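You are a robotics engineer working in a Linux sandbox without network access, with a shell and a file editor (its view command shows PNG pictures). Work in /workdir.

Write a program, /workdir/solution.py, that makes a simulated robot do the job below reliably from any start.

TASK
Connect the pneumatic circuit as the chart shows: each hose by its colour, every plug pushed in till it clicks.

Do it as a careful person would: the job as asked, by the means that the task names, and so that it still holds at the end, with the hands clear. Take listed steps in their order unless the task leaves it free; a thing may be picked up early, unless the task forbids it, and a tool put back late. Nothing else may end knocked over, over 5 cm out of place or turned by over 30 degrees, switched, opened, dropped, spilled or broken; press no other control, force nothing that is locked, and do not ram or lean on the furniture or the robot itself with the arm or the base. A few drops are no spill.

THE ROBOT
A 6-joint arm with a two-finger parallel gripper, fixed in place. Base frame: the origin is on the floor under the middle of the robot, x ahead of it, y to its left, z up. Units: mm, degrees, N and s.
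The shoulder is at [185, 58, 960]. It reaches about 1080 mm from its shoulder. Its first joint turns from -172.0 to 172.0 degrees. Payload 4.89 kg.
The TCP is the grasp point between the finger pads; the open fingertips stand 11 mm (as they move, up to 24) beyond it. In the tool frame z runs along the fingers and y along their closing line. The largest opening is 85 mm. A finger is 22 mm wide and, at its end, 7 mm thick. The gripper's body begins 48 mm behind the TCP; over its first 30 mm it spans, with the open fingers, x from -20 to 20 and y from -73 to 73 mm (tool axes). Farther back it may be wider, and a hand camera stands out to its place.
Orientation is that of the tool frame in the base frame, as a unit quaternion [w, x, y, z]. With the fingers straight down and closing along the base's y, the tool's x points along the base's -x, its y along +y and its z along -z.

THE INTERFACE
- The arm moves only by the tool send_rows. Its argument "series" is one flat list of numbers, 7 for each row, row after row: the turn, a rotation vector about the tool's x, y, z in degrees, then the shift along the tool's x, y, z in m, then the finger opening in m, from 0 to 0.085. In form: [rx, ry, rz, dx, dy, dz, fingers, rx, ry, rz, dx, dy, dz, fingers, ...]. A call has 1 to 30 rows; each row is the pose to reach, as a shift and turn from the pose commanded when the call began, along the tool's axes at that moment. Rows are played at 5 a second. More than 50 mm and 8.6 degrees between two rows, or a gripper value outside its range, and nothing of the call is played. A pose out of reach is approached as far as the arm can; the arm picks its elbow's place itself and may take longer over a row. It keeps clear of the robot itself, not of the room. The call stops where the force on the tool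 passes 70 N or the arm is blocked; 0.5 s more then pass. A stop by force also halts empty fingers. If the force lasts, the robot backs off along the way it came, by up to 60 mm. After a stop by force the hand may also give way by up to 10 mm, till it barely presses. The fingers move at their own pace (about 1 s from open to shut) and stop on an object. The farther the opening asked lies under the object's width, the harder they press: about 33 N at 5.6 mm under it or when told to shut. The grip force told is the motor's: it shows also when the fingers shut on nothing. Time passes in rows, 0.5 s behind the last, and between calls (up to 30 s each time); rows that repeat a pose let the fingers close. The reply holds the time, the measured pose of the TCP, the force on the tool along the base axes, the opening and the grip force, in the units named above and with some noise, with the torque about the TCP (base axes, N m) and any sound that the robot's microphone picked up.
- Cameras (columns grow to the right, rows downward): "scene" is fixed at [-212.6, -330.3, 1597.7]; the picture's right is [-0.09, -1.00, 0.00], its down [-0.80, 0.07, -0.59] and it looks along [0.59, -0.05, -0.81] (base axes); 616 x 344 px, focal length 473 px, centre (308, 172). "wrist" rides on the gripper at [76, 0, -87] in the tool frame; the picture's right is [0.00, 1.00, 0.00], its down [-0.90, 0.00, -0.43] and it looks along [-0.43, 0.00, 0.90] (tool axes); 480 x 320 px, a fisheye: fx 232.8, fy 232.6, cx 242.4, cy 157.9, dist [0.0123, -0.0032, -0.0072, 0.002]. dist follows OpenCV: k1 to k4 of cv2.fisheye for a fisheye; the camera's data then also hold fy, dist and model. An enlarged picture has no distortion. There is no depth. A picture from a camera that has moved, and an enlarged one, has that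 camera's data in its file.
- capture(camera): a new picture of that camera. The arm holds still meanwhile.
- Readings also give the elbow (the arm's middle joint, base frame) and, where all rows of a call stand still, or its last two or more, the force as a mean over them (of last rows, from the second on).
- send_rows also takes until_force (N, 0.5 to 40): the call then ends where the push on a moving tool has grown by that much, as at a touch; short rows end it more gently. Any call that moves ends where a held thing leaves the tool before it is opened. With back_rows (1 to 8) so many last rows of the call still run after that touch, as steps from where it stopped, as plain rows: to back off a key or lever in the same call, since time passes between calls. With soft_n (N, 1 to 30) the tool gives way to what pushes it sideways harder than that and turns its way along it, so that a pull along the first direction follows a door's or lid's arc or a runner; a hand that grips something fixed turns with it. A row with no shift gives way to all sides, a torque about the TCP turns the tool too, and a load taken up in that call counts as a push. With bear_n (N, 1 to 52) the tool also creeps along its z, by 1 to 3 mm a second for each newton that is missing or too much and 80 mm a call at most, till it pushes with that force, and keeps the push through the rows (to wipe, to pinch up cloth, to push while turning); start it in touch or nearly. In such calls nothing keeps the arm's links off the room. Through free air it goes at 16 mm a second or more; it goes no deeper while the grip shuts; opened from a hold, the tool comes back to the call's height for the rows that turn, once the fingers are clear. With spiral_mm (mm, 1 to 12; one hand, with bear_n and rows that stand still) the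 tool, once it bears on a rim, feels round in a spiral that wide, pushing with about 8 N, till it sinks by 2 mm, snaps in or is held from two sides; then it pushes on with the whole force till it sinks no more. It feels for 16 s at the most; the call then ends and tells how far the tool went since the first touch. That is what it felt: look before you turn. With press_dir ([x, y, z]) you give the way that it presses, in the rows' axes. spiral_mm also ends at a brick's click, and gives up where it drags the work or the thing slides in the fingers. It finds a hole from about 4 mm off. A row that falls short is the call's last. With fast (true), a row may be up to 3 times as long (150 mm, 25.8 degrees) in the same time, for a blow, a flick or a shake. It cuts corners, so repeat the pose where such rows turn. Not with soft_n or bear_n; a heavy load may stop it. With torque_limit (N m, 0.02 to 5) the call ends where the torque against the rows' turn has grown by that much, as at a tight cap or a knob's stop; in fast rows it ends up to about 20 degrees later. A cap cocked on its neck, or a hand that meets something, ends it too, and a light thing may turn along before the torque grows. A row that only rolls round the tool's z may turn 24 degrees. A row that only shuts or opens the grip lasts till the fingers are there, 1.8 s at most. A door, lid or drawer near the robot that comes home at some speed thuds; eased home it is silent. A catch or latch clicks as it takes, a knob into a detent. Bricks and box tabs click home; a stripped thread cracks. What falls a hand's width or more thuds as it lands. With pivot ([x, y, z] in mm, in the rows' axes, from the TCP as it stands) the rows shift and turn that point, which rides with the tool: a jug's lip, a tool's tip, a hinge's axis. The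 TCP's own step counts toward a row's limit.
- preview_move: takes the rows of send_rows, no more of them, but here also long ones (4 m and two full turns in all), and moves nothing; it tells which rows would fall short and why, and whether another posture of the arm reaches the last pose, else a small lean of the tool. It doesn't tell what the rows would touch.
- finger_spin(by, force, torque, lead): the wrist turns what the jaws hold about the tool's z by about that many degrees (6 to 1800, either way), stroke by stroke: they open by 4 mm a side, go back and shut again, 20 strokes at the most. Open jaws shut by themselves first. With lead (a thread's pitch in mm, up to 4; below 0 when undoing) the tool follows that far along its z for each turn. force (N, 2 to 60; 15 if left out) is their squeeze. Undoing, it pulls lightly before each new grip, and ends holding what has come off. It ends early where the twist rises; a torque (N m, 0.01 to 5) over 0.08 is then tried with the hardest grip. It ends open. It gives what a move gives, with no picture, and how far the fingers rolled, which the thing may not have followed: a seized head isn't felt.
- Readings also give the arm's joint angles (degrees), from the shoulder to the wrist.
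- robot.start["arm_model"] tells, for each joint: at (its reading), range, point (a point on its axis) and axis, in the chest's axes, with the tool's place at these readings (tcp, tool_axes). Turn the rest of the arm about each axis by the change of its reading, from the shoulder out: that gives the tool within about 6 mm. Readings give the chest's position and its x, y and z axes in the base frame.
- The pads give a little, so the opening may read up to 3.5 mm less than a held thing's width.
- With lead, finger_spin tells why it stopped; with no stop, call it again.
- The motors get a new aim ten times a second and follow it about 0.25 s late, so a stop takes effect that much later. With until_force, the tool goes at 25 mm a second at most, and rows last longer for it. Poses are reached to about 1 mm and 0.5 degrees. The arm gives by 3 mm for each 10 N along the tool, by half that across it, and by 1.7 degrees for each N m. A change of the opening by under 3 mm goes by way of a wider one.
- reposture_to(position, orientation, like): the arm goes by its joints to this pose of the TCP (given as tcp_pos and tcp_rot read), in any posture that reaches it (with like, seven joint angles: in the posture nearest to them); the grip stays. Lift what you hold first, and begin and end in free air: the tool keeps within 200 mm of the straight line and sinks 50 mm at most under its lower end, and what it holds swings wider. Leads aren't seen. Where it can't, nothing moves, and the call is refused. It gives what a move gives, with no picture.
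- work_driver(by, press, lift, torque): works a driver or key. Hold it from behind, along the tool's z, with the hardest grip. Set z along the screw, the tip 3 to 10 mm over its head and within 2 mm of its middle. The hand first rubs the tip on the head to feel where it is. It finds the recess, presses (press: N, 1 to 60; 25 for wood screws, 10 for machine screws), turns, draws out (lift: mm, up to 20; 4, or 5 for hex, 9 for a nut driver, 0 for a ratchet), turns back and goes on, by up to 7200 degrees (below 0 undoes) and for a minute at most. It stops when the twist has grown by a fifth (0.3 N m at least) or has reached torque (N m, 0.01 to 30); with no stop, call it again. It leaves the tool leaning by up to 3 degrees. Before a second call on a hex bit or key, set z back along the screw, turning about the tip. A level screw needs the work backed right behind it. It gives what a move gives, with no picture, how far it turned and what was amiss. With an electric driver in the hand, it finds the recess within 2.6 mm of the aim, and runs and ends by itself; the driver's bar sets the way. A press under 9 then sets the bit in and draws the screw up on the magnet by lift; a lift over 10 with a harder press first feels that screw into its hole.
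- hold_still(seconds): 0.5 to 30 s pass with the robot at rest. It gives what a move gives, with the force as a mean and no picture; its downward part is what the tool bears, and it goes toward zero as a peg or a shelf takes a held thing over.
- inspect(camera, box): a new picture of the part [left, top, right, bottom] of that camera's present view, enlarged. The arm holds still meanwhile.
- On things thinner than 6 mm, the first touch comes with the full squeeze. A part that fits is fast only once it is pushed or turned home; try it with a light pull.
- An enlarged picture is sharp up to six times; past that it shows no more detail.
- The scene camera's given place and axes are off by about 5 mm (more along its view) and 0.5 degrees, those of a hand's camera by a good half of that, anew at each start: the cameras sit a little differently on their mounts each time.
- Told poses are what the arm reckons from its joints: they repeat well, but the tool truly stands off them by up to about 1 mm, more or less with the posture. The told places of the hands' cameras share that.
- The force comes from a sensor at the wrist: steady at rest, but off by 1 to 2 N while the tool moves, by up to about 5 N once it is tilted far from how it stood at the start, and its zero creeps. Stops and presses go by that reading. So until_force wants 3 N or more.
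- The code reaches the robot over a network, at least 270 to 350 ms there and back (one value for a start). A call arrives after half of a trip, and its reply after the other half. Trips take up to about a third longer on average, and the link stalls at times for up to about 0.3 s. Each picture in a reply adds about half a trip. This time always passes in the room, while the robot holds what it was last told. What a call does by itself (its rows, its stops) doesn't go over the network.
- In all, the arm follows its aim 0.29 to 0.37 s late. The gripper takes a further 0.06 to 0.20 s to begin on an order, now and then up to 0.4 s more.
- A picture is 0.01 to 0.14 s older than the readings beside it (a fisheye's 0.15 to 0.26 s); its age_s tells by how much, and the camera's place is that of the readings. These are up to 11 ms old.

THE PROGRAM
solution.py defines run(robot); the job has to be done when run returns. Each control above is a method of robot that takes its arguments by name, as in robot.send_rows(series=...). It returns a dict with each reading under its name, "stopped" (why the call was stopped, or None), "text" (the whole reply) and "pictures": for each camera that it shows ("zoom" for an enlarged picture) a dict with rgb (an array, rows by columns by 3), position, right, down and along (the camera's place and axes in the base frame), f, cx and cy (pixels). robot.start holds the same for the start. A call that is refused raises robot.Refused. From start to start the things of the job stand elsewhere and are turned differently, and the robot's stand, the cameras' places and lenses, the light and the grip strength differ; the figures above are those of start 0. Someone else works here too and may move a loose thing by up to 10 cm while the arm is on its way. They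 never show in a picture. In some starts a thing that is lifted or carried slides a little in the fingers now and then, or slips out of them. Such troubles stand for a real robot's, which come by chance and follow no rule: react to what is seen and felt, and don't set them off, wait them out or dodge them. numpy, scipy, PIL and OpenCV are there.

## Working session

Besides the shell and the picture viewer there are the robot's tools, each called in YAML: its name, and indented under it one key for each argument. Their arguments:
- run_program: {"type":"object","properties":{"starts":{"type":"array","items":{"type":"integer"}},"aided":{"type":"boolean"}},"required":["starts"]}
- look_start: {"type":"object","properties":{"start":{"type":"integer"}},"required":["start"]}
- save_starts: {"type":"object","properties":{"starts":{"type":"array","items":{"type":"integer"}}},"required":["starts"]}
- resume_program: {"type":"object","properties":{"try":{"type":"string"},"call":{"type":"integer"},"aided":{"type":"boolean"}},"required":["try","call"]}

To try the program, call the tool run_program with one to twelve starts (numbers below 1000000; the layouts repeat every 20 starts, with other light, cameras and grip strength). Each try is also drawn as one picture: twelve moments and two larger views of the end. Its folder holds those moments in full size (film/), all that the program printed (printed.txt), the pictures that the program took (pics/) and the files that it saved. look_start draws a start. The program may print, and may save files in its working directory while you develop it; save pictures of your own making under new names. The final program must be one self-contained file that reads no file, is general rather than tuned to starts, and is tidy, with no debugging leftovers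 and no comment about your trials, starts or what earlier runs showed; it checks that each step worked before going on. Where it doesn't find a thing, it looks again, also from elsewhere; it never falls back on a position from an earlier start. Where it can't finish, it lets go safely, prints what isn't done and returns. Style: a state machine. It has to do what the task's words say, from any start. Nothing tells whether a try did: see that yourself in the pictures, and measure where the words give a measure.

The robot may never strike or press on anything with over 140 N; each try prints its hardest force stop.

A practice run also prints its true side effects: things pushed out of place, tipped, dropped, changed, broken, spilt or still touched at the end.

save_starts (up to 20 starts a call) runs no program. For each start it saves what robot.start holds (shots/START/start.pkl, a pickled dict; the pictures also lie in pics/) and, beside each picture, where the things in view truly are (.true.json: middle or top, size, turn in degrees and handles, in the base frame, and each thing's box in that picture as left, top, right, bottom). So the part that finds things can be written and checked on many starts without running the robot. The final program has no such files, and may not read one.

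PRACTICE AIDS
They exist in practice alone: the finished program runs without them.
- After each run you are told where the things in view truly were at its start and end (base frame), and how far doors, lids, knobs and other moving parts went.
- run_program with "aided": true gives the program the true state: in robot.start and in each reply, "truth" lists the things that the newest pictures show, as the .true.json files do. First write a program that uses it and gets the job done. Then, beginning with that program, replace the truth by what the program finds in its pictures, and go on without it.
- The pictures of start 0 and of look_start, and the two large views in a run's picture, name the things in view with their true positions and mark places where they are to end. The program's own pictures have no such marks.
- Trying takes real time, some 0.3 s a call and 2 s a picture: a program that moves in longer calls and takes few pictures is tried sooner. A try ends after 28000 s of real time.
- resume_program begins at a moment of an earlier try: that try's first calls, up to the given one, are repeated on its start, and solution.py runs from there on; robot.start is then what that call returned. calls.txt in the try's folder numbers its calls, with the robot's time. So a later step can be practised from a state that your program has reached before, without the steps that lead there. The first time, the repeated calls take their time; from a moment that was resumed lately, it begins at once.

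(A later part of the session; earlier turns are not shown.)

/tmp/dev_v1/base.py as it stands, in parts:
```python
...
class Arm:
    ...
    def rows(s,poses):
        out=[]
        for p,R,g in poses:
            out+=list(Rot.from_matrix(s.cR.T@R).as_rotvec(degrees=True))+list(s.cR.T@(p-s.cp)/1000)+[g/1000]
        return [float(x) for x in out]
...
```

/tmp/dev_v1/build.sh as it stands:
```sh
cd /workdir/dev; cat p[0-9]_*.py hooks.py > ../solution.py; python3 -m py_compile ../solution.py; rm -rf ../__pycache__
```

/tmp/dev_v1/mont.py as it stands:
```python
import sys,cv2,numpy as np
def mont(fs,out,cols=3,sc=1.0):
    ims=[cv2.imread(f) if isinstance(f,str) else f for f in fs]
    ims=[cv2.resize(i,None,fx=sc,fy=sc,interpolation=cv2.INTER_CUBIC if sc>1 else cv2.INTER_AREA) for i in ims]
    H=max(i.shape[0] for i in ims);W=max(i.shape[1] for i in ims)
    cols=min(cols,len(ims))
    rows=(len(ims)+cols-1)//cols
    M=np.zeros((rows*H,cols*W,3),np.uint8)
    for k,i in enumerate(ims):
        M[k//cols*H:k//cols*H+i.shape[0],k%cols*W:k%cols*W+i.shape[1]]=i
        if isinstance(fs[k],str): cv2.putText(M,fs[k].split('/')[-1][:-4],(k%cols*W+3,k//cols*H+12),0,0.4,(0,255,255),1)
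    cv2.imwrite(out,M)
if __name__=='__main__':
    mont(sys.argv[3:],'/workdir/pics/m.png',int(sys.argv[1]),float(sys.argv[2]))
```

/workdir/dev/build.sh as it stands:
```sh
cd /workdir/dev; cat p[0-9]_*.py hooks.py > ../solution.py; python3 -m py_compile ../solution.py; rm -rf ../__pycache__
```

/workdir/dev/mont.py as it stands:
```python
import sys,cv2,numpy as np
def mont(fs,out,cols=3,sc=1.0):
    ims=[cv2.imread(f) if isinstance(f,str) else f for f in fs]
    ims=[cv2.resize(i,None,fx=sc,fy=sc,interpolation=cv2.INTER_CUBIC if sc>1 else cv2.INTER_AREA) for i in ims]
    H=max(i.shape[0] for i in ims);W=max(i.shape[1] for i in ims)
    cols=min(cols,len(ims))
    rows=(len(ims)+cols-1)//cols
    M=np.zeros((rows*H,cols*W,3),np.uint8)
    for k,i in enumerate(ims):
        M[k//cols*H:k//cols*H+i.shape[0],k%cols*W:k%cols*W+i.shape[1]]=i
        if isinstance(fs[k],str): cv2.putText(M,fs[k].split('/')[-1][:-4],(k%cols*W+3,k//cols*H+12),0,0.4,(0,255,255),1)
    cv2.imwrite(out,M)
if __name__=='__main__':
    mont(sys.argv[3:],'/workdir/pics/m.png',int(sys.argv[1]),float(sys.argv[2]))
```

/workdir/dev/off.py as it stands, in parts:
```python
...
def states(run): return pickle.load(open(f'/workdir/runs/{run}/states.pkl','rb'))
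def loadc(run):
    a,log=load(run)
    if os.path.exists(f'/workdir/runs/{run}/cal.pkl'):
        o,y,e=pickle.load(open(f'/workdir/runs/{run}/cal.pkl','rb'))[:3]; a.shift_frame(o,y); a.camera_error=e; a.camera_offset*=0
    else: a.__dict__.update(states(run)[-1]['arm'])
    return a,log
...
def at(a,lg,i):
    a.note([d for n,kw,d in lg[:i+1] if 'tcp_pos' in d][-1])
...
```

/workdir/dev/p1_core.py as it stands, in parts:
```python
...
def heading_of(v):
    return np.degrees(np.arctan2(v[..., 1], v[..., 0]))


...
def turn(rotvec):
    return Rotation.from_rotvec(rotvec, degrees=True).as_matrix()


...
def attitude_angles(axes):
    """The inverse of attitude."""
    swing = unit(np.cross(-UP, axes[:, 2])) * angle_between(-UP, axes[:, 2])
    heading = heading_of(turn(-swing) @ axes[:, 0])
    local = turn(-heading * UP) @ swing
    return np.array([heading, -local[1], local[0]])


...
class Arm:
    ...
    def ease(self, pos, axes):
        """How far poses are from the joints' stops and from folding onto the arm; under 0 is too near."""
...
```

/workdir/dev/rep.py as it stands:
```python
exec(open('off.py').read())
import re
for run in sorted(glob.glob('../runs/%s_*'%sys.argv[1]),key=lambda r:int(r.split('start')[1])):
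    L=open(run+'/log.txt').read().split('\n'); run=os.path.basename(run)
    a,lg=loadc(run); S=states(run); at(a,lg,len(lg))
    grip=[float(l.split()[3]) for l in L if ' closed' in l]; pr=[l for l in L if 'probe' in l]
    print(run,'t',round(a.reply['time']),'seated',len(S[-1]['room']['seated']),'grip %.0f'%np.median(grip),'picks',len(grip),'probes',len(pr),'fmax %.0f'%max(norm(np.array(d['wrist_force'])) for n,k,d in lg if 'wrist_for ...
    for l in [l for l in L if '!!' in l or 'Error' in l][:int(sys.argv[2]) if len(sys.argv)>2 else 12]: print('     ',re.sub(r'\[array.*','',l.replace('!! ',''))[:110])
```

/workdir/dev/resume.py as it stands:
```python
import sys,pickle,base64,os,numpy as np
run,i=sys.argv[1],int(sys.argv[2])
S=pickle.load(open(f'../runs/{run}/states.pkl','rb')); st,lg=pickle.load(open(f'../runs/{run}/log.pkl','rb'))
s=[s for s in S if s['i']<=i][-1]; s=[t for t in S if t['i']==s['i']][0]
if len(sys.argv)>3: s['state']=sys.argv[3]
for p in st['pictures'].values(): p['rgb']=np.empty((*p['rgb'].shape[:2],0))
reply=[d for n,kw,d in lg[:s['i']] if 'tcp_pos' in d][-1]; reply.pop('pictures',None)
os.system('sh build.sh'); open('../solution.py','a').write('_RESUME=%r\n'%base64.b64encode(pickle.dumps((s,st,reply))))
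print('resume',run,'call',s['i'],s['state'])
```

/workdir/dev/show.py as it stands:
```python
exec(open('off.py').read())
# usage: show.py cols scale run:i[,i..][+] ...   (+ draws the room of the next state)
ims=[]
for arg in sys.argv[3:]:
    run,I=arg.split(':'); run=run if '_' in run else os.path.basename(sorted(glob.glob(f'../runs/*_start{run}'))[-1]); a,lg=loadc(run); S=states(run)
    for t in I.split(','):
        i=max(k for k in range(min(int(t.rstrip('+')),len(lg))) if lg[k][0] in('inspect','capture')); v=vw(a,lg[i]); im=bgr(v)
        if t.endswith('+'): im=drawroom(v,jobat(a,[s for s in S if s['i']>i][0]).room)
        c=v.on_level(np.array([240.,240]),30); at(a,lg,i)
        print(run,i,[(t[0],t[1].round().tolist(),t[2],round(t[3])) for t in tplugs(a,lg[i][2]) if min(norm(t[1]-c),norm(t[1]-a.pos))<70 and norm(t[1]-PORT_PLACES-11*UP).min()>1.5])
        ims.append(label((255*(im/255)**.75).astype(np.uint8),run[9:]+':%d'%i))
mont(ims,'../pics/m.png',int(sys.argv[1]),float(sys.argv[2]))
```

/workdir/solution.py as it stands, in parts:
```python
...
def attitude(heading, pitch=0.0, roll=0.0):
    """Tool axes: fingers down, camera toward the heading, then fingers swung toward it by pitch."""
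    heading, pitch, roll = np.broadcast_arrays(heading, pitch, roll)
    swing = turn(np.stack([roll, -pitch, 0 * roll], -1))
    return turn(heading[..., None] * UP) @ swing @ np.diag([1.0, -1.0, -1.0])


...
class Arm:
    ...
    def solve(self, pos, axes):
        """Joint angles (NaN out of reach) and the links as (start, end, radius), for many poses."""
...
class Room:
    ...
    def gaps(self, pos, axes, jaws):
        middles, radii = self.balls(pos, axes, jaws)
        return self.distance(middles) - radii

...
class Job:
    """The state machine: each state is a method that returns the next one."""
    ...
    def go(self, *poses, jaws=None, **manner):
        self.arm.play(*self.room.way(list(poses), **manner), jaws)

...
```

run_program:
  starts: [20,21,22,3,24,25,26,27,28,30,31,34]
  aided: true

```text
start 20: the program ran to its end; ended at 654 s after 317 calls; force stops 0; side effects: none; picture: runs/016_start20/film.png
truly, at the start (base frame, mm): red hose middle [262.0, -723.0, 743.0]; red hose plug middle [202.0, -634.0, 747.0], turned -132.0 degrees; red hose plug middle [167.0, -673.0, 747.0], turned -132.0 degrees; blue hose middle [695.0, -125.0, 743.0]; blue hose plug middle [641.0, -32.0, 747.0], turned -136.0 degrees; blue hose plug middle [603.0, -68.0, 747.0], turned -136.0 degrees; black hose middle [259.0, -554.0, 743.0]; black hose plug middle [175.0, -482.0, 747.0], turned -106.0 degrees; black hose plug middle [160.0, -532.0, 747.0], turned -106.0 degrees; orange hose middle [661.0, -318.0, 743.0]; orange hose plug middle [625.0, -221.0, 747.0], turned -154.0 degrees; orange hose plug middle [578.0, -244.0, 747.0], turned -154.0 degrees; yellow cloth middle [-6.0, -762.0, 757.0], its own corners [[118.0, -745.0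, 745.0], [-1.0, -626.0, 745.0], [-127.0, -763.0, 745.0], [10.0, -881.0, 745.0]], 45% lying open; grey wash tub middle [59.0, -822.0, 762.0], turned -135.0 degrees
truly, at the end (base frame, mm): red hose middle [479.0, -337.0, 849.0]; red hose plug middle [471.0, -266.0, 805.0], turned -135.0 degrees; red hose plug middle [386.0, -351.0, 805.0], turned 29.0 degrees; blue hose middle [436.0, -344.0, 839.0]; blue hose plug middle [466.0, -398.0, 805.0], turned 35.0 degrees; blue hose plug middle [347.0, -389.0, 805.0], turned 167.0 degrees; black hose middle [595.0, -369.0, 849.0]; black hose plug middle [525.0, -339.0, 805.0], turned -154.0 degrees; black hose plug middle [586.0, -413.0, 815.0], turned -77.0 degrees; orange hose middle [413.0, -476.0, 816.0]; orange hose plug middle [308.0, -429.0, 805.0], turned 166.0 degrees; orange hose plug middle [456.0, -542.0, 816.0], turned -150.0 degrees; circuit chart middle [704.0, -529.0, 873.0], turned -136.0 degrees
All eight plugs have clicked in.

start 21: the program ran to its end; ended at 946 s after 456 calls; force stops 0; side effects: none; picture: runs/016_start21/film.png
truly, at the start (base frame, mm): red hose middle [246.0, -648.0, 743.0]; red hose plug middle [162.0, -580.0, 747.0], turned -115.0 degrees; red hose plug middle [141.0, -628.0, 747.0], turned -119.0 degrees; blue hose middle [828.0, -147.0, 743.0]; blue hose plug middle [748.0, -76.0, 747.0], turned -118.0 degrees; blue hose plug middle [724.0, -122.0, 747.0], turned -118.0 degrees; black hose middle [312.0, -665.0, 744.0]; black hose plug middle [314.0, -555.0, 747.0], turned -170.0 degrees; black hose plug middle [265.0, -571.0, 747.0], turned -164.0 degrees; orange hose middle [727.0, -279.0, 743.0]; orange hose plug middle [669.0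, -188.0, 747.0], turned -134.0 degrees; orange hose plug middle [633.0, -226.0, 747.0], turned -134.0 degrees
truly, at the end (base frame, mm): red hose middle [542.0, -345.0, 843.0]; red hose plug middle [542.0, -266.0, 805.0], turned -83.0 degrees; red hose plug middle [457.0, -351.0, 805.0], turned -35.0 degrees; blue hose middle [517.0, -359.0, 834.0]; blue hose plug middle [537.0, -398.0, 805.0], turned 46.0 degrees; blue hose plug middle [418.0, -390.0, 805.0], turned -165.0 degrees; black hose middle [573.0, -393.0, 857.0]; black hose plug middle [596.0, -339.0, 806.0], turned -147.0 degrees; black hose plug middle [655.0, -413.0, 816.0], turned -105.0 degrees; orange hose middle [486.0, -473.0, 810.0]; orange hose plug middle [379.0, -429.0, 805.0], turned -160.0 degrees; orange hose plug middle [526.0, -542.0, 816.0], turned -128.0 degrees
Setback: a move ended early (stopped in row 13: the held thing left the tool; the commanded pose is now the measured one)
Setback: a move ended early (stopped in row 13: the held thing left the tool; the commanded pose is now the measured one)
Setback: a move ended early (out of reach)
All eight plugs have clicked in.

start 22: the program ran to its end; ended at 800 s after 384 calls; force stops 0; side effects: none; picture: runs/016_start22/film.png
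truly, at the start (base frame, mm): red hose middle [274.0, -712.0, 744.0]; red hose plug middle [209.0, -626.0, 747.0], turned -129.0 degrees; red hose plug middle [176.0, -667.0, 747.0], turned -127.0 degrees; blue hose middle [785.0, -271.0, 743.0]; blue hose plug middle [727.0, -180.0, 747.0], turned -133.0 degrees; blue hose plug middle [691.0, -218.0, 747.0], turned -134.0 degrees; black hose middle [340.0, -698.0, 744.0]; black hose plug middle [309.0, -589.0, 747.0], turned -152.0 degrees; black hose plug middle [266.0, -628.0, 747.0], turned -152.0 degrees; orange hose middle [603.0, -252.0, 743.0]; orange hose plug middle [563.0, -152.0, 747.0], turned -144.0 degrees; orange hose plug middle [521.0, -182.0, 747.0], turned -144.0 degrees
truly, at the end (base frame, mm): red hose middle [495.0, -373.0, 830.0]; red hose plug middle [505.0, -301.0, 806.0], turned 35.0 degrees; red hose plug middle [421.0, -386.0, 805.0], turned 38.0 degrees; blue hose middle [483.0, -394.0, 831.0]; blue hose plug middle [383.0, -425.0, 805.0], turned -118.0 degrees; blue hose plug middle [501.0, -433.0, 805.0], turned -120.0 degrees; black hose middle [575.0, -466.0, 866.0]; black hose plug middle [561.0, -374.0, 805.0], turned -90.0 degrees; black hose plug middle [621.0, -449.0, 815.0], turned 33.0 degrees; orange hose middle [413.0, -558.0, 816.0]; orange hose plug middle [491.0, -578.0, 815.0], turned -164.0 degrees; orange hose plug middle [344.0, -464.0, 805.0], turned -51.0 degrees
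Setback: the fingers did not close on the red plug
Setback: the fingers did not close on the red plug
All eight plugs have clicked in.

start 3: the program ran to its end; ended at 717 s after 350 calls; force stops 0; side effects: none; picture: runs/016_start3/film.png
truly, at the start (base frame, mm): red hose middle [343.0, -612.0, 743.0]; red hose plug middle [262.0, -541.0, 747.0], turned -117.0 degrees; red hose plug middle [238.0, -587.0, 747.0], turned -118.0 degrees; blue hose middle [850.0, -106.0, 743.0]; blue hose plug middle [798.0, -12.0, 747.0], turned -137.0 degrees; blue hose plug middle [760.0, -48.0, 747.0], turned -137.0 degrees; black hose middle [360.0, -503.0, 743.0]; black hose plug middle [335.0, -399.0, 747.0], turned -152.0 degrees; black hose plug middle [289.0, -423.0, 747.0], turned -152.0 degrees; orange hose middle [824.0, -188.0, 743.0]; orange hose plug middle [732.0, -132.0, 747.0], turned -107.0 degrees; orange hose plug middle [717.0, -182.0, 747.0], turned -107.0 degrees; yellow cloth middle [136.0, -691.0, 757.0], its own corners [[260.0, -675.0, 745.0], [140.0, -555.0, 745.0], [15.0, -693.0, 745.0], [152.0, -810.0, 745.0]], 45% lying open; grey wash tub middle [200.0, -752.0, 762.0], turned -135.0 degrees; lens cleaner bottle middle [-28.0, -757.0, 784.0], turned -135.0 degrees
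truly, at the end (base frame, mm): red hose middle [518.0, -234.0, 849.0]; red hose plug middle [612.0, -195.0, 805.0], turned -130.0 degrees; red hose plug middle [528.0, -281.0, 808.0], turned 19.0 degrees; blue hose middle [569.0, -274.0, 822.0]; blue hose plug middle [607.0, -327.0, 806.0], turned 47.0 degrees; blue hose plug middle [489.0, -319.0, 805.0], turned -170.0 degrees; black hose middle [750.0, -283.0, 820.0]; black hose plug middle [667.0, -268.0, 805.0], turned -138.0 degrees; black hose plug middle [727.0, -342.0, 815.0], turned -61.0 degrees; orange hose middle [529.0, -444.0, 813.0]; orange hose plug middle [597.0, -472.0, 815.0], turned -133.0 degrees; orange hose plug middle [450.0, -358.0, 805.0], turned -17.0 degrees
Setback: a move ended early (stopped in row 13: the held thing left the tool; the commanded pose is now the measured one)
All eight plugs have clicked in.

start 24: the program ran to its end; ended at 1091 s after 586 calls; force stops 0; side effects: none; picture: runs/016_start24/film.png
truly, at the start (base frame, mm): red hose middle [252.0, -714.0, 743.0]; red hose plug middle [170.0, -645.0, 747.0], turned -116.0 degrees; red hose plug middle [147.0, -692.0, 747.0], turned -116.0 degrees; blue hose middle [770.0, -216.0, 743.0]; blue hose plug middle [736.0, -114.0, 747.0], turned -148.0 degrees; blue hose plug middle [692.0, -142.0, 747.0], turned -148.0 degrees; black hose middle [290.0, -599.0, 743.0]; black hose plug middle [237.0, -505.0, 747.0], turned -137.0 degrees; black hose plug middle [200.0, -541.0, 747.0], turned -137.0 degrees; orange hose middle [750.0, -325.0, 743.0]; orange hose plug middle [666.0, -257.0, 747.0], turned -115.0 degrees; orange hose plug middle [644.0, -303.0, 747.0], turned -115.0 degrees
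truly, at the end (base frame, mm): red hose middle [495.0, -381.0, 855.0]; red hose plug middle [420.0, -386.0, 806.0], turned -136.0 degrees; red hose plug middle [506.0, -302.0, 805.0], turned -164.0 degrees; blue hose middle [473.0, -382.0, 853.0]; blue hose plug middle [501.0, -433.0, 805.0], turned 48.0 degrees; blue hose plug middle [383.0, -425.0, 805.0], turned -180.0 degrees; black hose middle [706.0, -470.0, 781.0]; black hose plug middle [621.0, -449.0, 816.0], turned 58.0 degrees; orange hose middle [416.0, -556.0, 815.0]; orange hose plug middle [491.0, -578.0, 815.0], turned -149.0 degrees; orange hose plug middle [343.0, -464.0, 805.0], turned -50.0 degrees
Setback: the black plug does not sit right in the fingers
Setback: the black hose offers no hold
Setback: the black hose offers no hold
Setback: the black hose offers no hold
Setback: the black hose offers no hold
Setback: the black hose offers no hold
Not done: no plug is in OUT.

start 25: the program ran to its end; ended at 1084 s after 623 calls; force stops 0; side effects: none; picture: runs/016_start25/film.png
truly, at the start (base frame, mm): red hose middle [370.0, -591.0, 743.0]; red hose plug middle [305.0, -505.0, 747.0], turned -129.0 degrees; red hose plug middle [272.0, -546.0, 747.0], turned -129.0 degrees; blue hose middle [821.0, -160.0, 743.0]; blue hose plug middle [748.0, -81.0, 747.0], turned -123.0 degrees; blue hose plug middle [719.0, -125.0, 747.0], turned -123.0 degrees; black hose middle [394.0, -468.0, 743.0]; black hose plug middle [314.0, -390.0, 747.0], turned -106.0 degrees; black hose plug middle [300.0, -440.0, 747.0], turned -106.0 degrees; orange hose middle [675.0, -100.0, 743.0]; orange hose plug middle [623.0, -12.0, 747.0], turned -145.0 degrees; orange hose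 plug middle [580.0, -42.0, 747.0], turned -145.0 degrees
truly, at the end (base frame, mm): red hose middle [567.0, -241.0, 859.0]; red hose plug middle [577.0, -160.0, 805.0], turned -129.0 degrees; red hose plug middle [492.0, -244.0, 805.0], turned -14.0 degrees; blue hose middle [556.0, -299.0, 828.0]; blue hose plug middle [453.0, -284.0, 805.0], turned 175.0 degrees; blue hose plug middle [572.0, -290.0, 807.0], turned -122.0 degrees; black hose middle [659.0, -325.0, 832.0]; black hose plug middle [691.0, -307.0, 815.0], turned -115.0 degrees; black hose plug middle [631.0, -233.0, 805.0], turned -94.0 degrees; orange hose middle [521.0, -369.0, 816.0]; orange hose plug middle [414.0, -322.0, 805.0], turned -178.0 degrees; orange hose plug middle [562.0, -436.0, 816.0], turned -157.0 degrees
Setback: the blue plug did not click into IN
Setback: the blue hose offers no hold
Setback: the blue hose offers no hold
Setback: the blue hose offers no hold
Setback: the blue hose offers no hold
Setback: the blue hose offers no hold
Not done: no plug is in IN.

start 26: the program ran to its end; ended at 260 s after 150 calls; force stops 0; side effects: none; picture: runs/016_start26/film.png
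truly, at the start (base frame, mm): red hose middle [189.0, -637.0, 760.0]; red hose plug middle [84.0, -620.0, 747.0], turned 74.0 degrees; red hose plug middle [96.0, -671.0, 747.0], turned 107.0 degrees; blue hose middle [679.0, -158.0, 743.0]; blue hose plug middle [635.0, -60.0, 747.0], turned -142.0 degrees; blue hose plug middle [594.0, -91.0, 747.0], turned -142.0 degrees; black hose middle [208.0, -612.0, 765.0]; black hose plug middle [217.0, -504.0, 748.0], turned -39.0 degrees; black hose plug middle [179.0, -520.0, 747.0], turned -168.0 degrees; orange hose middle [640.0, -306.0, 743.0]; orange hose plug middle [599.0, -216.0, 747.0], turned -156.0 degrees
truly, at the end (base frame, mm): red hose middle [189.0, -637.0, 760.0]; red hose plug middle [84.0, -620.0, 747.0], turned 74.0 degrees; red hose plug middle [96.0, -671.0, 747.0], turned 107.0 degrees; blue hose middle [679.0, -158.0, 743.0]; blue hose plug middle [635.0, -60.0, 747.0], turned -142.0 degrees; blue hose plug middle [594.0, -91.0, 747.0], turned -142.0 degrees; black hose middle [208.0, -612.0, 765.0]; black hose plug middle [217.0, -504.0, 748.0], turned -39.0 degrees; black hose plug middle [179.0, -520.0, 747.0], turned -168.0 degrees; orange hose middle [419.0, -586.0, 796.0]; orange hose plug middle [455.0, -543.0, 815.0], turned -164.0 degrees; orange hose plug middle [330.0, -493.0, 772.0], turned -123.0 degrees; circuit chart middle [585.0, -676.0, 873.0], turned -146.0 degrees
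Setback: a move ended early (stopped in row 2: the held thing left the tool; the commanded pose is now the measured one)
Setback: a move ended early (out of reach)
Setback: a move ended early (out of reach)
Setback: a move ended early (out of reach)
Setback: a move ended early (out of reach)
Setback: a move ended early (out of reach)
Setback: a move ended early (out of reach)
Setback: a move ended early (out of reach)
Setback: a move ended early (out of reach)
Setback: a move ended early (out of reach)
Setback: a move ended early (out of reach)
Setback: a move ended early (out of reach)
Setback: a move ended early (out of reach)
Setback: a move ended early (out of reach)
Setback: a move ended early (out of reach)
Setback: a move ended early (out of reach)
Setback: a move ended early (out of reach)
Setback: a move ended early (out of reach)
Setback: a move ended early (out of reach)
Setback: a move ended early (out of reach)
Setback: a move ended early (out of reach)
Setback: a move ended early (out of reach)
Setback: a move ended early (out of reach)
Setback: a move ended early (out of reach)
Setback: a move ended early (out of reach)
Setback: a move ended early (out of reach)
Setback: a move ended early (out of reach)
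Setback: a move ended early (out of reach)
Setback: a move ended early (out of reach)
Setback: a move ended early (out of reach)
Not done: no plug is in AIR, P, A, B, OUT, IN, PUSH.

start 27: the program ran to its end; ended at 674 s after 320 calls; force stops 0; side effects: none; picture: runs/016_start27/film.png
truly, at the start (base frame, mm): red hose middle [323.0, -774.0, 743.0]; red hose plug middle [259.0, -687.0, 747.0], turned -130.0 degrees; red hose plug middle [226.0, -727.0, 747.0], turned -130.0 degrees; blue hose middle [720.0, -198.0, 743.0]; blue hose plug middle [696.0, -93.0, 747.0], turned -153.0 degrees; blue hose plug middle [650.0, -117.0, 747.0], turned -153.0 degrees; black hose middle [315.0, -677.0, 743.0]; black hose plug middle [303.0, -577.0, 747.0], turned -171.0 degrees; black hose plug middle [252.0, -585.0, 747.0], turned -171.0 degrees; orange hose middle [705.0, -354.0, 743.0]; orange hose plug middle [688.0, -256.0, 747.0], turned -169.0 degrees; orange hose plug middle [637.0, -265.0, 747.0], turned -169.0 degrees
truly, at the end (base frame, mm): red hose middle [542.0, -416.0, 848.0]; red hose plug middle [541.0, -337.0, 805.0], turned -106.0 degrees; red hose plug middle [457.0, -421.0, 805.0], turned -34.0 degrees; blue hose middle [506.0, -505.0, 819.0]; blue hose plug middle [418.0, -460.0, 805.0], turned -177.0 degrees; blue hose plug middle [537.0, -469.0, 805.0], turned -141.0 degrees; black hose middle [658.0, -484.0, 819.0]; black hose plug middle [596.0, -411.0, 806.0], turned 123.0 degrees; black hose plug middle [656.0, -484.0, 815.0], turned 130.0 degrees; orange hose middle [494.0, -540.0, 823.0]; orange hose plug middle [526.0, -613.0, 816.0], turned 23.0 degrees; orange hose plug middle [379.0, -499.0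, 805.0], turned 179.0 degrees
All eight plugs have clicked in.

start 28: the program ran to its end; ended at 760 s after 369 calls; force stops 0; side effects: none; picture: runs/016_start28/film.png
truly, at the start (base frame, mm): red hose middle [288.0, -572.0, 743.0]; red hose plug middle [247.0, -473.0, 747.0], turned -143.0 degrees; red hose plug middle [205.0, -504.0, 747.0], turned -143.0 degrees; blue hose middle [806.0, -78.0, 743.0]; blue hose plug middle [742.0, 8.0, 747.0], turned -130.0 degrees; blue hose plug middle [709.0, -32.0, 747.0], turned -130.0 degrees; black hose middle [390.0, -522.0, 743.0]; black hose plug middle [348.0, -423.0, 747.0], turned -143.0 degrees; black hose plug middle [307.0, -454.0, 747.0], turned -143.0 degrees; orange hose middle [782.0, -150.0, 743.0]; orange hose plug middle [696.0, -86.0, 747.0], turned -113.0 degrees; orange hose plug middle [676.0, -133.0, 747.0], turned -113.0 degrees; yellow cloth middle [136.0, -691.0, 757.0], its own corners [[260.0, -675.0, 745.0], [140.0, -555.0, 745.0], [15.0, -693.0, 745.0], [152.0, -810.0, 745.0]], 45% lying open; lens cleaner bottle middle [-28.0, -757.0, 784.0], turned -135.0 degrees; grey wash tub middle [200.0, -752.0, 762.0], turned -135.0 degrees
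truly, at the end (base frame, mm): red hose middle [614.0, -265.0, 848.0]; red hose plug middle [527.0, -280.0, 805.0], turned 172.0 degrees; red hose plug middle [612.0, -195.0, 805.0], turned -165.0 degrees; blue hose middle [591.0, -357.0, 848.0]; blue hose plug middle [489.0, -319.0, 805.0], turned -98.0 degrees; blue hose plug middle [607.0, -327.0, 805.0], turned -121.0 degrees; black hose middle [666.0, -353.0, 854.0]; black hose plug middle [667.0, -268.0, 805.0], turned -125.0 degrees; black hose plug middle [727.0, -342.0, 815.0], turned 16.0 degrees; orange hose middle [519.0, -452.0, 818.0]; orange hose plug middle [597.0, -472.0, 815.0], turned -151.0 degrees; orange hose plug middle [449.0, -358.0, 805.0], turned -53.0 degrees
Setback: a move ended early (out of reach)
Setback: a move ended early (out of reach)
All eight plugs have clicked in.

start 30: the program ran to its end; ended at 1067 s after 586 calls; force stops 0; side effects: none; picture: runs/016_start30/film.png
truly, at the start (base frame, mm): red hose middle [229.0, -769.0, 743.0]; red hose plug middle [187.0, -671.0, 747.0], turned -143.0 degrees; red hose plug middle [145.0, -703.0, 747.0], turned -143.0 degrees; blue hose middle [591.0, -186.0, 743.0]; blue hose plug middle [569.0, -81.0, 747.0], turned -154.0 degrees; blue hose plug middle [522.0, -104.0, 747.0], turned -154.0 degrees; black hose middle [272.0, -675.0, 743.0]; black hose plug middle [217.0, -582.0, 747.0], turned -136.0 degrees; black hose plug middle [180.0, -618.0, 747.0], turned -136.0 degrees; orange hose middle [583.0, -299.0, 743.0]; orange hose plug middle [533.0, -203.0, 747.0], turned -139.0 degrees; orange hose plug middle [494.0, -238.0, 747.0], turned -139.0 degrees
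truly, at the end (base frame, mm): red hose middle [546.0, -310.0, 805.0]; red hose plug middle [436.0, -301.0, 805.0], turned -84.0 degrees; red hose plug middle [650.0, -411.0, 751.0], turned 36.0 degrees; blue hose middle [409.0, -428.0, 828.0]; blue hose plug middle [312.0, -425.0, 805.0], turned 163.0 degrees; blue hose plug middle [431.0, -433.0, 805.0], turned -115.0 degrees; black hose middle [571.0, -382.0, 835.0]; black hose plug middle [490.0, -374.0, 806.0], turned -127.0 degrees; black hose plug middle [551.0, -448.0, 816.0], turned -131.0 degrees; orange hose middle [378.0, -516.0, 822.0]; orange hose plug middle [273.0, -464.0, 806.0], turned 168.0 degrees; orange hose plug middle [420.0, -578.0, 816.0], turned -150.0 degrees
Setback: no red plug lies where it was expected
Setback: the red hose offers no hold
Setback: no red plug lies where it was expected
Setback: the red hose offers no hold
Setback: no red plug lies where it was expected
Setback: there is no clear place for the hose
Setback: the red plug is no longer where it was
Not done: no plug is in P.

start 31: the program ran to its end; ended at 243 s after 150 calls; force stops 0; side effects: none; picture: runs/016_start31/film.png
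truly, at the start (base frame, mm): red hose middle [145.0, -751.0, 743.0]; red hose plug middle [111.0, -649.0, 747.0], turned -147.0 degrees; red hose plug middle [67.0, -677.0, 747.0], turned -147.0 degrees; blue hose middle [645.0, -127.0, 743.0]; blue hose plug middle [584.0, -38.0, 747.0], turned -132.0 degrees; blue hose plug middle [549.0, -77.0, 747.0], turned -132.0 degrees; black hose middle [285.0, -652.0, 743.0]; black hose plug middle [201.0, -580.0, 747.0], turned -110.0 degrees; black hose plug middle [184.0, -629.0, 747.0], turned -110.0 degrees; orange hose middle [666.0, -282.0, 743.0]; orange hose plug middle [589.0, -206.0, 747.0], turned -120.0 degrees; orange hose plug middle [563.0, -251.0, 747.0], turned -120.0 degrees; yellow cloth middle [-41.0, -797.0, 757.0], its own corners [[83.0, -781.0, 745.0], [-37.0, -661.0, 745.0], [-162.0, -799.0, 745.0], [-25.0, -916.0, 745.0]], 45% lying open
truly, at the end (base frame, mm): red hose middle [145.0, -751.0, 743.0]; red hose plug middle [111.0, -649.0, 747.0], turned -147.0 degrees; red hose plug middle [67.0, -677.0, 747.0], turned -147.0 degrees; blue hose middle [645.0, -127.0, 743.0]; blue hose plug middle [584.0, -38.0, 747.0], turned -132.0 degrees; blue hose plug middle [549.0, -77.0, 747.0], turned -132.0 degrees; black hose middle [285.0, -652.0, 743.0]; black hose plug middle [201.0, -580.0, 747.0], turned -110.0 degrees; black hose plug middle [184.0, -629.0, 747.0], turned -110.0 degrees; orange hose middle [337.0, -559.0, 823.0]; orange hose plug middle [273.0, -464.0, 805.0], turned 145.0 degrees; orange hose plug middle [420.0, -578.0, 815.0], turned -149.0 degrees
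Setback: a move ended early (out of reach)
Setback: a move ended early (out of reach)
Setback: a move ended early (out of reach)
Setback: a move ended early (out of reach)
Setback: a move ended early (out of reach)
Setback: a move ended early (out of reach)
Setback: a move ended early (out of reach)
Setback: a move ended early (out of reach)
Setback: a move ended early (out of reach)
Setback: a move ended early (out of reach)
Setback: a move ended early (out of reach)
Setback: a move ended early (out of reach)
Setback: a move ended early (out of reach)
Setback: a move ended early (out of reach)
Setback: a move ended early (out of reach)
Setback: a move ended early (out of reach)
Setback: a move ended early (out of reach)
Setback: a move ended early (out of reach)
Setback: a move ended early (out of reach)
Setback: a move ended early (out of reach)
Setback: a move ended early (out of reach)
Setback: a move ended early (out of reach)
Setback: a move ended early (out of reach)
Setback: a move ended early (out of reach)
Setback: a move ended early (out of reach)
Setback: a move ended early (out of reach)
Setback: a move ended early (out of reach)
Setback: a move ended early (out of reach)
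Setback: a move ended early (out of reach)
Setback: a move ended early (out of reach)
Not done: no plug is in AIR, P, A, B, OUT, IN, PUSH.

start 34: the program ran to its end; ended at 1006 s after 454 calls; force stops 0; side effects: none; picture: runs/016_start34/film.png
truly, at the start (base frame, mm): red hose middle [298.0, -649.0, 745.0]; red hose plug middle [222.0, -571.0, 747.0], turned -125.0 degrees; red hose plug middle [197.0, -616.0, 747.0], turned -121.0 degrees; blue hose middle [764.0, -355.0, 744.0]; blue hose plug middle [717.0, -263.0, 747.0], turned -145.0 degrees; blue hose plug middle [674.0, -292.0, 747.0], turned -145.0 degrees; black hose middle [345.0, -623.0, 745.0]; black hose plug middle [329.0, -526.0, 748.0], turned 2.0 degrees; black hose plug middle [268.0, -553.0, 747.0], turned 53.0 degrees; orange hose middle [719.0, -254.0, 743.0]; orange hose plug middle [674.0, -157.0, 747.0], turned -141.0 degrees; orange hose plug middle [634.0, -189.0, 747.0], turned -141.0 degrees
truly, at the end (base frame, mm): red hose middle [578.0, -384.0, 843.0]; red hose plug middle [577.0, -301.0, 805.0], turned -103.0 degrees; red hose plug middle [492.0, -386.0, 805.0], turned -31.0 degrees; blue hose middle [547.0, -446.0, 835.0]; blue hose plug middle [572.0, -434.0, 805.0], turned 10.0 degrees; blue hose plug middle [452.0, -425.0, 806.0], turned -25.0 degrees; black hose middle [632.0, -465.0, 850.0]; black hose plug middle [691.0, -449.0, 816.0], turned -133.0 degrees; black hose plug middle [631.0, -375.0, 805.0], turned 54.0 degrees; orange hose middle [484.0, -556.0, 813.0]; orange hose plug middle [561.0, -579.0, 815.0], turned -165.0 degrees; orange hose plug middle [414.0, -464.0, 805.0], turned -45.0 degrees
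Setback: the fingers did not close on the blue plug
Setback: the fingers did not close on the blue plug
All eight plugs have clicked in.
```

```bash
cd /workdir/dev; python3 rep.py 016
```

```text
016_start3 t 717 seated 8 grip 22 picks 9 probes 8 fmax 22 legF 2.4
      111 heard thud
      111 setback a move ended early (stopped in row 13: the held thing left the tool; the commanded pose is now the
      333 press_home
016_start20 t 654 seated 8 grip 42 picks 8 probes 8 fmax 19 legF 4.0
016_start21 t 946 seated 8 grip 28 picks 12 probes 15 fmax 20 legF 3.5
      180 heard pop
      181 heard thud
      186 empty again PUSH
      188 search
      262 setback a move ended early (stopped in row 13: the held thing left the tool; the commanded pose is now the
      314 heard thud
      314 setback a move ended early (stopped in row 13: the held thing left the tool; the commanded pose is now the
      411 setback a move ended early (out of reach)
      412 put down [-200.  135.    7.] 
016_start22 t 800 seated 8 grip 24 picks 10 probes 8 fmax 17 legF 2.3
      252 setback the fingers did not close on the red plug
      271 setback the fingers did not close on the red plug
      295 pinch [410.2  87.5   7. ] [385.  147.9  25. ] 0.93 3.20
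      296 put down [430. 180.   7.] 
016_start24 t 1091 seated 7 grip 33 picks 8 probes 9 fmax 16 legF 2.6
      126 setback the black plug does not sit right in the fingers
      127 put down [-125.  180.    7.] 
      142 search
      187 search
      229 setback the black hose offers no hold
      236 search
      278 setback the black hose offers no hold
      438 search
      480 setback the black hose offers no hold
      487 search
      529 setback the black hose offers no hold
      536 search
016_start25 t 1084 seated 7 grip 25 picks 8 probes 8 fmax 25 legF 4.2
      230 press_home
      240 setback the blue plug did not click into IN
      248 search
      302 setback the blue hose offers no hold
      309 search
      363 setback the blue hose offers no hold
      439 search
      493 setback the blue hose offers no hold
      500 search
      554 setback the blue hose offers no hold
      561 search
      615 setback the blue hose offers no hold
016_start26 t 260 seated 1 grip 44 picks 2 probes 1 fmax 16 legF 3.9
      74 setback a move ended early (stopped in row 2: the held thing left the tool; the commanded pose is now the m
      95 setback a move ended early (out of reach)
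      96 setback a move ended early (out of reach)
      98 setback a move ended early (out of reach)
      100 setback a move ended early (out of reach)
      102 setback a move ended early (out of reach)
      104 setback a move ended early (out of reach)
      106 setback a move ended early (out of reach)
      108 setback a move ended early (out of reach)
      110 setback a move ended early (out of reach)
      112 setback a move ended early (out of reach)
      114 setback a move ended early (out of reach)
016_start27 t 674 seated 8 grip 21 picks 8 probes 10 fmax 19 legF 5.1
016_start28 t 760 seated 8 grip 30 picks 9 probes 8 fmax 20 legF 1.9
      151 pinch [-145.   230.9   -0.7] [-103.8  221.2   25.9] 0.01 2.30
      152 put down [-185.  225.    7.] 
      287 setback a move ended early (out of reach)
      288 put down [430. 180.   7.] 
      289 setback a move ended early (out of reach)
      290 heard thud, thud
016_start30 t 1067 seated 7 grip 29 picks 8 probes 8 fmax 21 legF 3.5
      166 heard pop
      167 heard thud
      172 empty again PUSH
      316 search
      346 setback no red plug lies where it was expected
      353 search
      395 setback the red hose offers no hold
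      402 search
      426 setback no red plug lies where it was expected
      434 search
      476 setback the red hose offers no hold
      483 search
016_start31 t 243 seated 1 grip 35 picks 2 probes 2 fmax 18 legF 1.5
      92 setback a move ended early (out of reach)
      94 setback a move ended early (out of reach)
      96 setback a move ended early (out of reach)
      98 setback a move ended early (out of reach)
      100 setback a move ended early (out of reach)
      102 setback a move ended early (out of reach)
      104 setback a move ended early (out of reach)
      106 setback a move ended early (out of reach)
      108 setback a move ended early (out of reach)
      110 setback a move ended early (out of reach)
      112 setback a move ended early (out of reach)
      114 setback a move ended early (out of reach)
016_start34 t 1005 seated 8 grip 36 picks 12 probes 10 fmax 18 legF 2.3
      157 heard pop, pop
      163 empty again OUT
      163 empty again PUSH
      254 setback the fingers did not close on the blue plug
      273 setback the fingers did not close on the blue plug
      296 pinch [-94.5  76.9   7. ] [-133.   100.6   25. ] 0.01 2.40
      297 put down [-200.  195.    7.] 
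```

```bash
cd /workdir/dev; cat > t24.py <<'E'
exec(open('off.py').read())
for run,I in (('21',[411]),('26',[95,96,98]),('28',[287,289]),('31',[92,94])):
    a,lg=loadc('016_start'+run); S=states('016_start'+run)
    for i in I:
        at(a,lg,i-2); p0,A0=a.pos,a.axes; at(a,lg,i-1); d=lg[i-1][2]; rows=np.reshape(lg[i-1][1]['series'],(-1,7))
        P=p0+rows[:,3:6]@A0.T*1000; A=A0@turn(rows[:,:3])
        print(run,i,[s['state'] for s in S if s['i']<i][-1],d['text'].split('\n')[0][:230]); print('   from',p0,attitude_angles(A0),'to',P[-1],attitude_angles(A[-1]),'at',a.pos,attitude_angles(a.axes),'ease %.0f'%a.ease(a.pos,a.axes),np.array(d['joint angles']),len(rows))
for run,i in (('21',180),('30',166),('34',157)):
    a,lg=loadc('016_start'+run); S=states('016_start'+run); s=[s for s in S if s['i']<i][-1]; p=s['job']['plan']
    print(run,s['state'],p['port'],p['heading'],p['grasp']['plug']['centre'],heading_of(p['grasp']['plug']['axis']))
    for k in range(i-3,i+1):
        if 'tcp_pos' in lg[k][2]: at(a,lg,k); print('   ',k,a.pos,attitude_angles(a.axes),a.force,lg[k][2].get('heard'))
E
python3 t24.py; python3 show.py 6 0.6 21:178,182 30:164,168 34:155,159 >/dev/null
```

```text
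21 411 line_up time: 832.5
   from [131.  -20.9 113.7] [-60.  -68.6   0.1] to [131.6 -20.8  86.1] [-60. -69.   0.] at [130.7 -20.6 108.6] [-60.  -68.6   0.1] ease 14 [-85.7  46.3   0.  146.7 233.1  28.4 -46.3] 5
26 95 carry time: 195.7
   from [360.2 207.  137.2] [-39.2  30.2   0.3] to [240.3 -17.4 127.1] [-59.7 -59.9   0.4] at [252.9 -10.2 153.3] [-59.7 -59.9   0.4] ease 19 [-107.2   12.7    0.   142.1  151.2   30.1  -94.6] 30
26 96 put_down time: 197.1
   from [252.9 -10.2 153.3] [-59.7 -59.9   0.4] to [252.9 -10.2 170. ] [-59.7 -59.9   0.4] at [253.1  -9.9 154.8] [-59.6 -60.    0.5] ease 19 [-107.2   12.4    0.   142.1  151.    30.1  -94.5] 4
26 98 recover time: 199.7
   from [253.1  -9.9 154.8] [-59.6 -60.    0.5] to [268.2 -36.2 290. ] [-59.6 -60.    0.5] at [253.   -9.9 154.7] [-59.6 -60.    0.5] ease 19 [-107.2   12.4    0.   142.1  151.    30.1  -94.5] 13
28 287 carry time: 590.0
   from [508.9 -52.5 135.5] [-98.4  45.1  -0.4] to [528.6 -15.6 573.2] [-60.1 -45.1  -0.3] at [526.2 -16.9 557.6] [-61.6 -41.8  -0.1] ease 61 [-103.7    1.3    0.    75.7   79.4   48.3  -86.2] 23
28 289 put_down time: 594.3
   from [526.2 -16.8 557.7] [-61.6 -41.8  -0.1] to [526.2 -16.7 557.8] [128.4  34.5  -0. ] at [526.2 -16.8 557.6] [-61.6 -41.8  -0.1] ease 61 [-103.7    1.3    0.    75.7   79.5   48.3  -86.2] 30
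31 92 withdraw time: 177.9
   from [239.8 -16.4  82.2] [-60.1 -45.7  -0.1] to [252.3 -38.1 290. ] [-60.1 -45.7  -0.1] at [252.3 -37.4 169.6] [-59.9 -45.4   0.3] ease 26 [-108.5    4.3    0.   135.2  136.2   44.8  -95.1] 17
31 94 recover time: 180.2
   from [252.2 -37.5 169.5] [-59.9 -45.4   0.3] to [264.6 -59.1 290. ] [-59.9 -45.4   0.3] at [252.3 -37.4 169.5] [-59.9 -45.4   0.3] ease 26 [-108.5    4.3    0.   135.2  136.2   44.7  -95.2] 12
21 withdraw PUSH -75.0 [-160.5  228.7    7. ] 161.6419040354146
    177 [ 27.7 166.8  92.8] [-74.8 -45.6  -0.2] [0.2 3.9 2.7] None
    178 [ 27.7 166.8  92.9] [-74.8 -45.4  -0.2] [-0.1  0.7 -1.8] None
    179 [ 33.9 143.2 288.4] [-74.9 -45.1  -0.2] [-0.7  0.1 -3.9] pop
    180 [191.1 156.2 410.5] [-88.6   8.6 -11.9] [-0.7  0.1 -0.8] thud
30 withdraw PUSH -75.0 [-176.7  206.3    7. ] 168.5947839788543
    163 [ 29.2 165.4  90.8] [-75.3 -45.4  -0.1] [ 0.2 -0.9  5.5] None
    164 [ 29.2 165.4  90.9] [-75.3 -45.3  -0. ] [ 0.7 -1.4  0.7] None
    165 [ 34.6 141.9 288.7] [-75.1 -45.1   0.1] [ 0.7 -1.4 -0.5] pop
    166 [189.2 175.6 425.4] [-88.4  10.9 -11.2] [ 0.1 -1.2 -0.2] thud
34 withdraw PUSH -75.0 [-174.5  203.1    7. ] 171.32245439825093
    154 [ 27.8 168.3  93.7] [-75.  -38.1  -0. ] [-0.6  0.4  4.2] None
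    155 [ 27.8 168.3  92.9] [-75.  -38.   -0.1] [-0.4 -0.1  2.5] None
    156 [ 33.6 147.2 289.9] [-74.9 -38.1  -0.1] [-0.4 -0.4  1.1] pop, pop
    157 [192.7 132.  391. ] [-88.    4.1 -13.2] [-0.1 -0.4  0.3] None
```

View /workdir/pics/m.png

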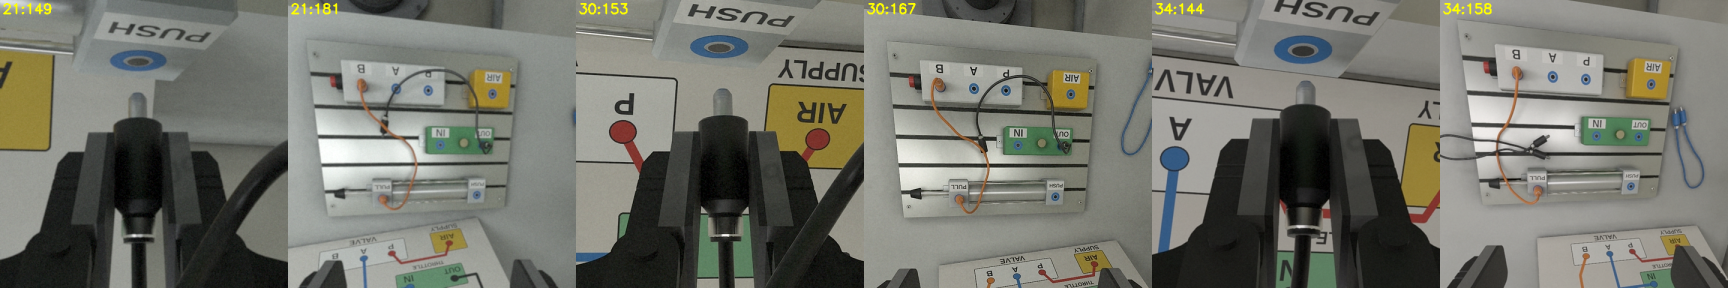

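```bash
cd /workdir/dev; python3 - <<'E'
exec(open('off.py').read())
for run,I in (('21',[411]),('26',[95]),('28',[287]),('31',[92])):
    a,lg=loadc('016_start'+run)
    for i in I:
        d=lg[i-1][2]; print(d['elbow'],[l for l in d['text'].split('\n') if 'approached' in l], a.robot.start['arm_model']['point'][0],a.robot.start['chest position'],a.robot.start['pictures']['scene']['position'])
print(a.offsets,a.upper,a.fore,a.neck,a.reach,a.limits.tolist())
E
grep -n -B2 -A6 preview e[1-8].py | head -40 | cut -c1-220
```

```text
[90.0, -306.1, 1254.2] ["out of reach, approached as far as the arm can: row 2 (row 2: the arm would meet the robot's body; short by 9.0 mm and 0.0 degrees)"] [60.0, 0.0, 0.0] [-0.1, 0.1, 959.9] [-537.3 -833.2 1563.1]
[39.0, -91.1, 1375.1] ["out of reach, approached as far as the arm can: row 25 (row 25: the arm would meet the robot's body; short by 7.0 mm and 0.0 degrees)"] [60.0, 0.0, 0.0] [-0.2, 0.1, 959.9] [-404.1 -394.5 1408.8]
[65.1, -10.9, 1384.8] ["out of reach, approached as far as the arm can: row 20 (row 20: the arm would meet the robot's body; short by 5.0 mm and 1.0 degrees)"] [60.0, 0.0, 0.0] [-0.0, 0.1, 960.1] [-255.8 -479.8 1894.4]
[57.1, -32.0, 1384.1] ["out of reach, approached as far as the arm can: row 9 (row 9: the arm would meet the robot's body; short by 9.0 mm and 0.0 degrees)"] [60.0, 0.0, 0.0] [-0.2, 0.1, 959.9] [ 293.4 -192.1 1825.9]
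[  0.  138.  138.    7.    7.  134.  134.1] 424.9761065755187 391.9814907389724 99.93858000000002 242.04006 [[-170.0, 170.0], [-95.0, 112.0], [2.0, 164.0], [-66.0, 273.0], [-170.0, 170.0], [-175.0, 175.0]]
e7.py-31-        if not -25<e<25: continue
e7.py-32-        s,F=arm.aim
e7.py:33:        d=robot._r.preview_move(series=np.r_[Rotation.from_matrix(F.T@A).as_rotvec(degrees=True),(pos-s)@F/1000,0.03].tolist())
e7.py-34-        out.append((pos,A,d['text']))
e7.py-35-    _pk.dump(out,open('prev.pkl','wb'))
```

```bash
cd /workdir/dev; python3 resume.py 016_start31 13 expt; cat >> ../solution.py <<'E'
def expt(self):
    arm=self.arm; r=arm.robot._r; rng=np.random.default_rng(0); out=[]
    self.go((np.array([100,100,330.]),attitude(-90)))
    while len(out)<900:
        pos=rng.uniform([-300,-130,25],[600,260,600]); A=attitude(rng.uniform(-200,20),rng.uniform(-72,58))
        if rng.random()<.5: pos[2]=rng.uniform(25,200)
        J=arm.solve(pos,A)[0]
        if not arm.ease(pos,A)>-8 or self.room.gaps(pos,A,25).min()<-15: continue
        if J[1]>25 and J[2]<120 and rng.random()<.8: continue
        s,F=arm.aim
        d=r.preview_move(series=np.r_[Rotation.from_matrix(F.T@A).as_rotvec(degrees=True),(pos-s)@F/1000,0.03].tolist())
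        out.append((pos,A,d))
    _pk.dump((arm.aim,out),open('prev.pkl','wb'))
Job.expt=expt
E
```

```text
resume 016_start31 call 13 expt
```

resume_program:
  try: "016_start31"
  call: 13

```text
start 31: the program ran to its end; ended at 279 s after 901 calls; force stops 0; side effects: none; picture: runs/017_start31/film.png
truly, at the start (base frame, mm): red hose middle [145.0, -751.0, 743.0]; red hose plug middle [111.0, -649.0, 747.0], turned -147.0 degrees; red hose plug middle [67.0, -677.0, 747.0], turned -147.0 degrees; blue hose middle [645.0, -127.0, 743.0]; blue hose plug middle [584.0, -38.0, 747.0], turned -132.0 degrees; blue hose plug middle [549.0, -77.0, 747.0], turned -132.0 degrees; black hose middle [285.0, -652.0, 743.0]; black hose plug middle [201.0, -580.0, 747.0], turned -110.0 degrees; black hose plug middle [184.0, -629.0, 747.0], turned -110.0 degrees; orange hose middle [666.0, -282.0, 743.0]; orange hose plug middle [589.0, -206.0, 747.0], turned -120.0 degrees; orange hose plug middle [563.0, -251.0, 747.0], turned -120.0 degrees; yellow cloth middle [-41.0, -797.0, 757.0], its own corners [[83.0, -781.0, 745.0], [-37.0, -661.0, 745.0], [-162.0, -799.0, 745.0], [-25.0, -916.0, 745.0]], 45% lying open
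truly, at the end (base frame, mm): red hose middle [145.0, -751.0, 743.0]; red hose plug middle [111.0, -649.0, 747.0], turned -147.0 degrees; red hose plug middle [67.0, -677.0, 747.0], turned -147.0 degrees; blue hose middle [645.0, -127.0, 743.0]; blue hose plug middle [584.0, -38.0, 747.0], turned -132.0 degrees; blue hose plug middle [549.0, -77.0, 747.0], turned -132.0 degrees; black hose middle [285.0, -652.0, 743.0]; black hose plug middle [201.0, -580.0, 747.0], turned -110.0 degrees; black hose plug middle [184.0, -629.0, 747.0], turned -110.0 degrees; orange hose middle [666.0, -282.0, 743.0]; orange hose plug middle [589.0, -206.0, 747.0], turned -120.0 degrees; orange hose plug middle [563.0, -251.0, 747.0], turned -120.0 degrees; circuit chart middle [677.0, -563.0, 873.0], turned -135.0 degrees
Not done: no plug is in AIR, P, A, B, OUT, IN, PUSH, PULL.
```

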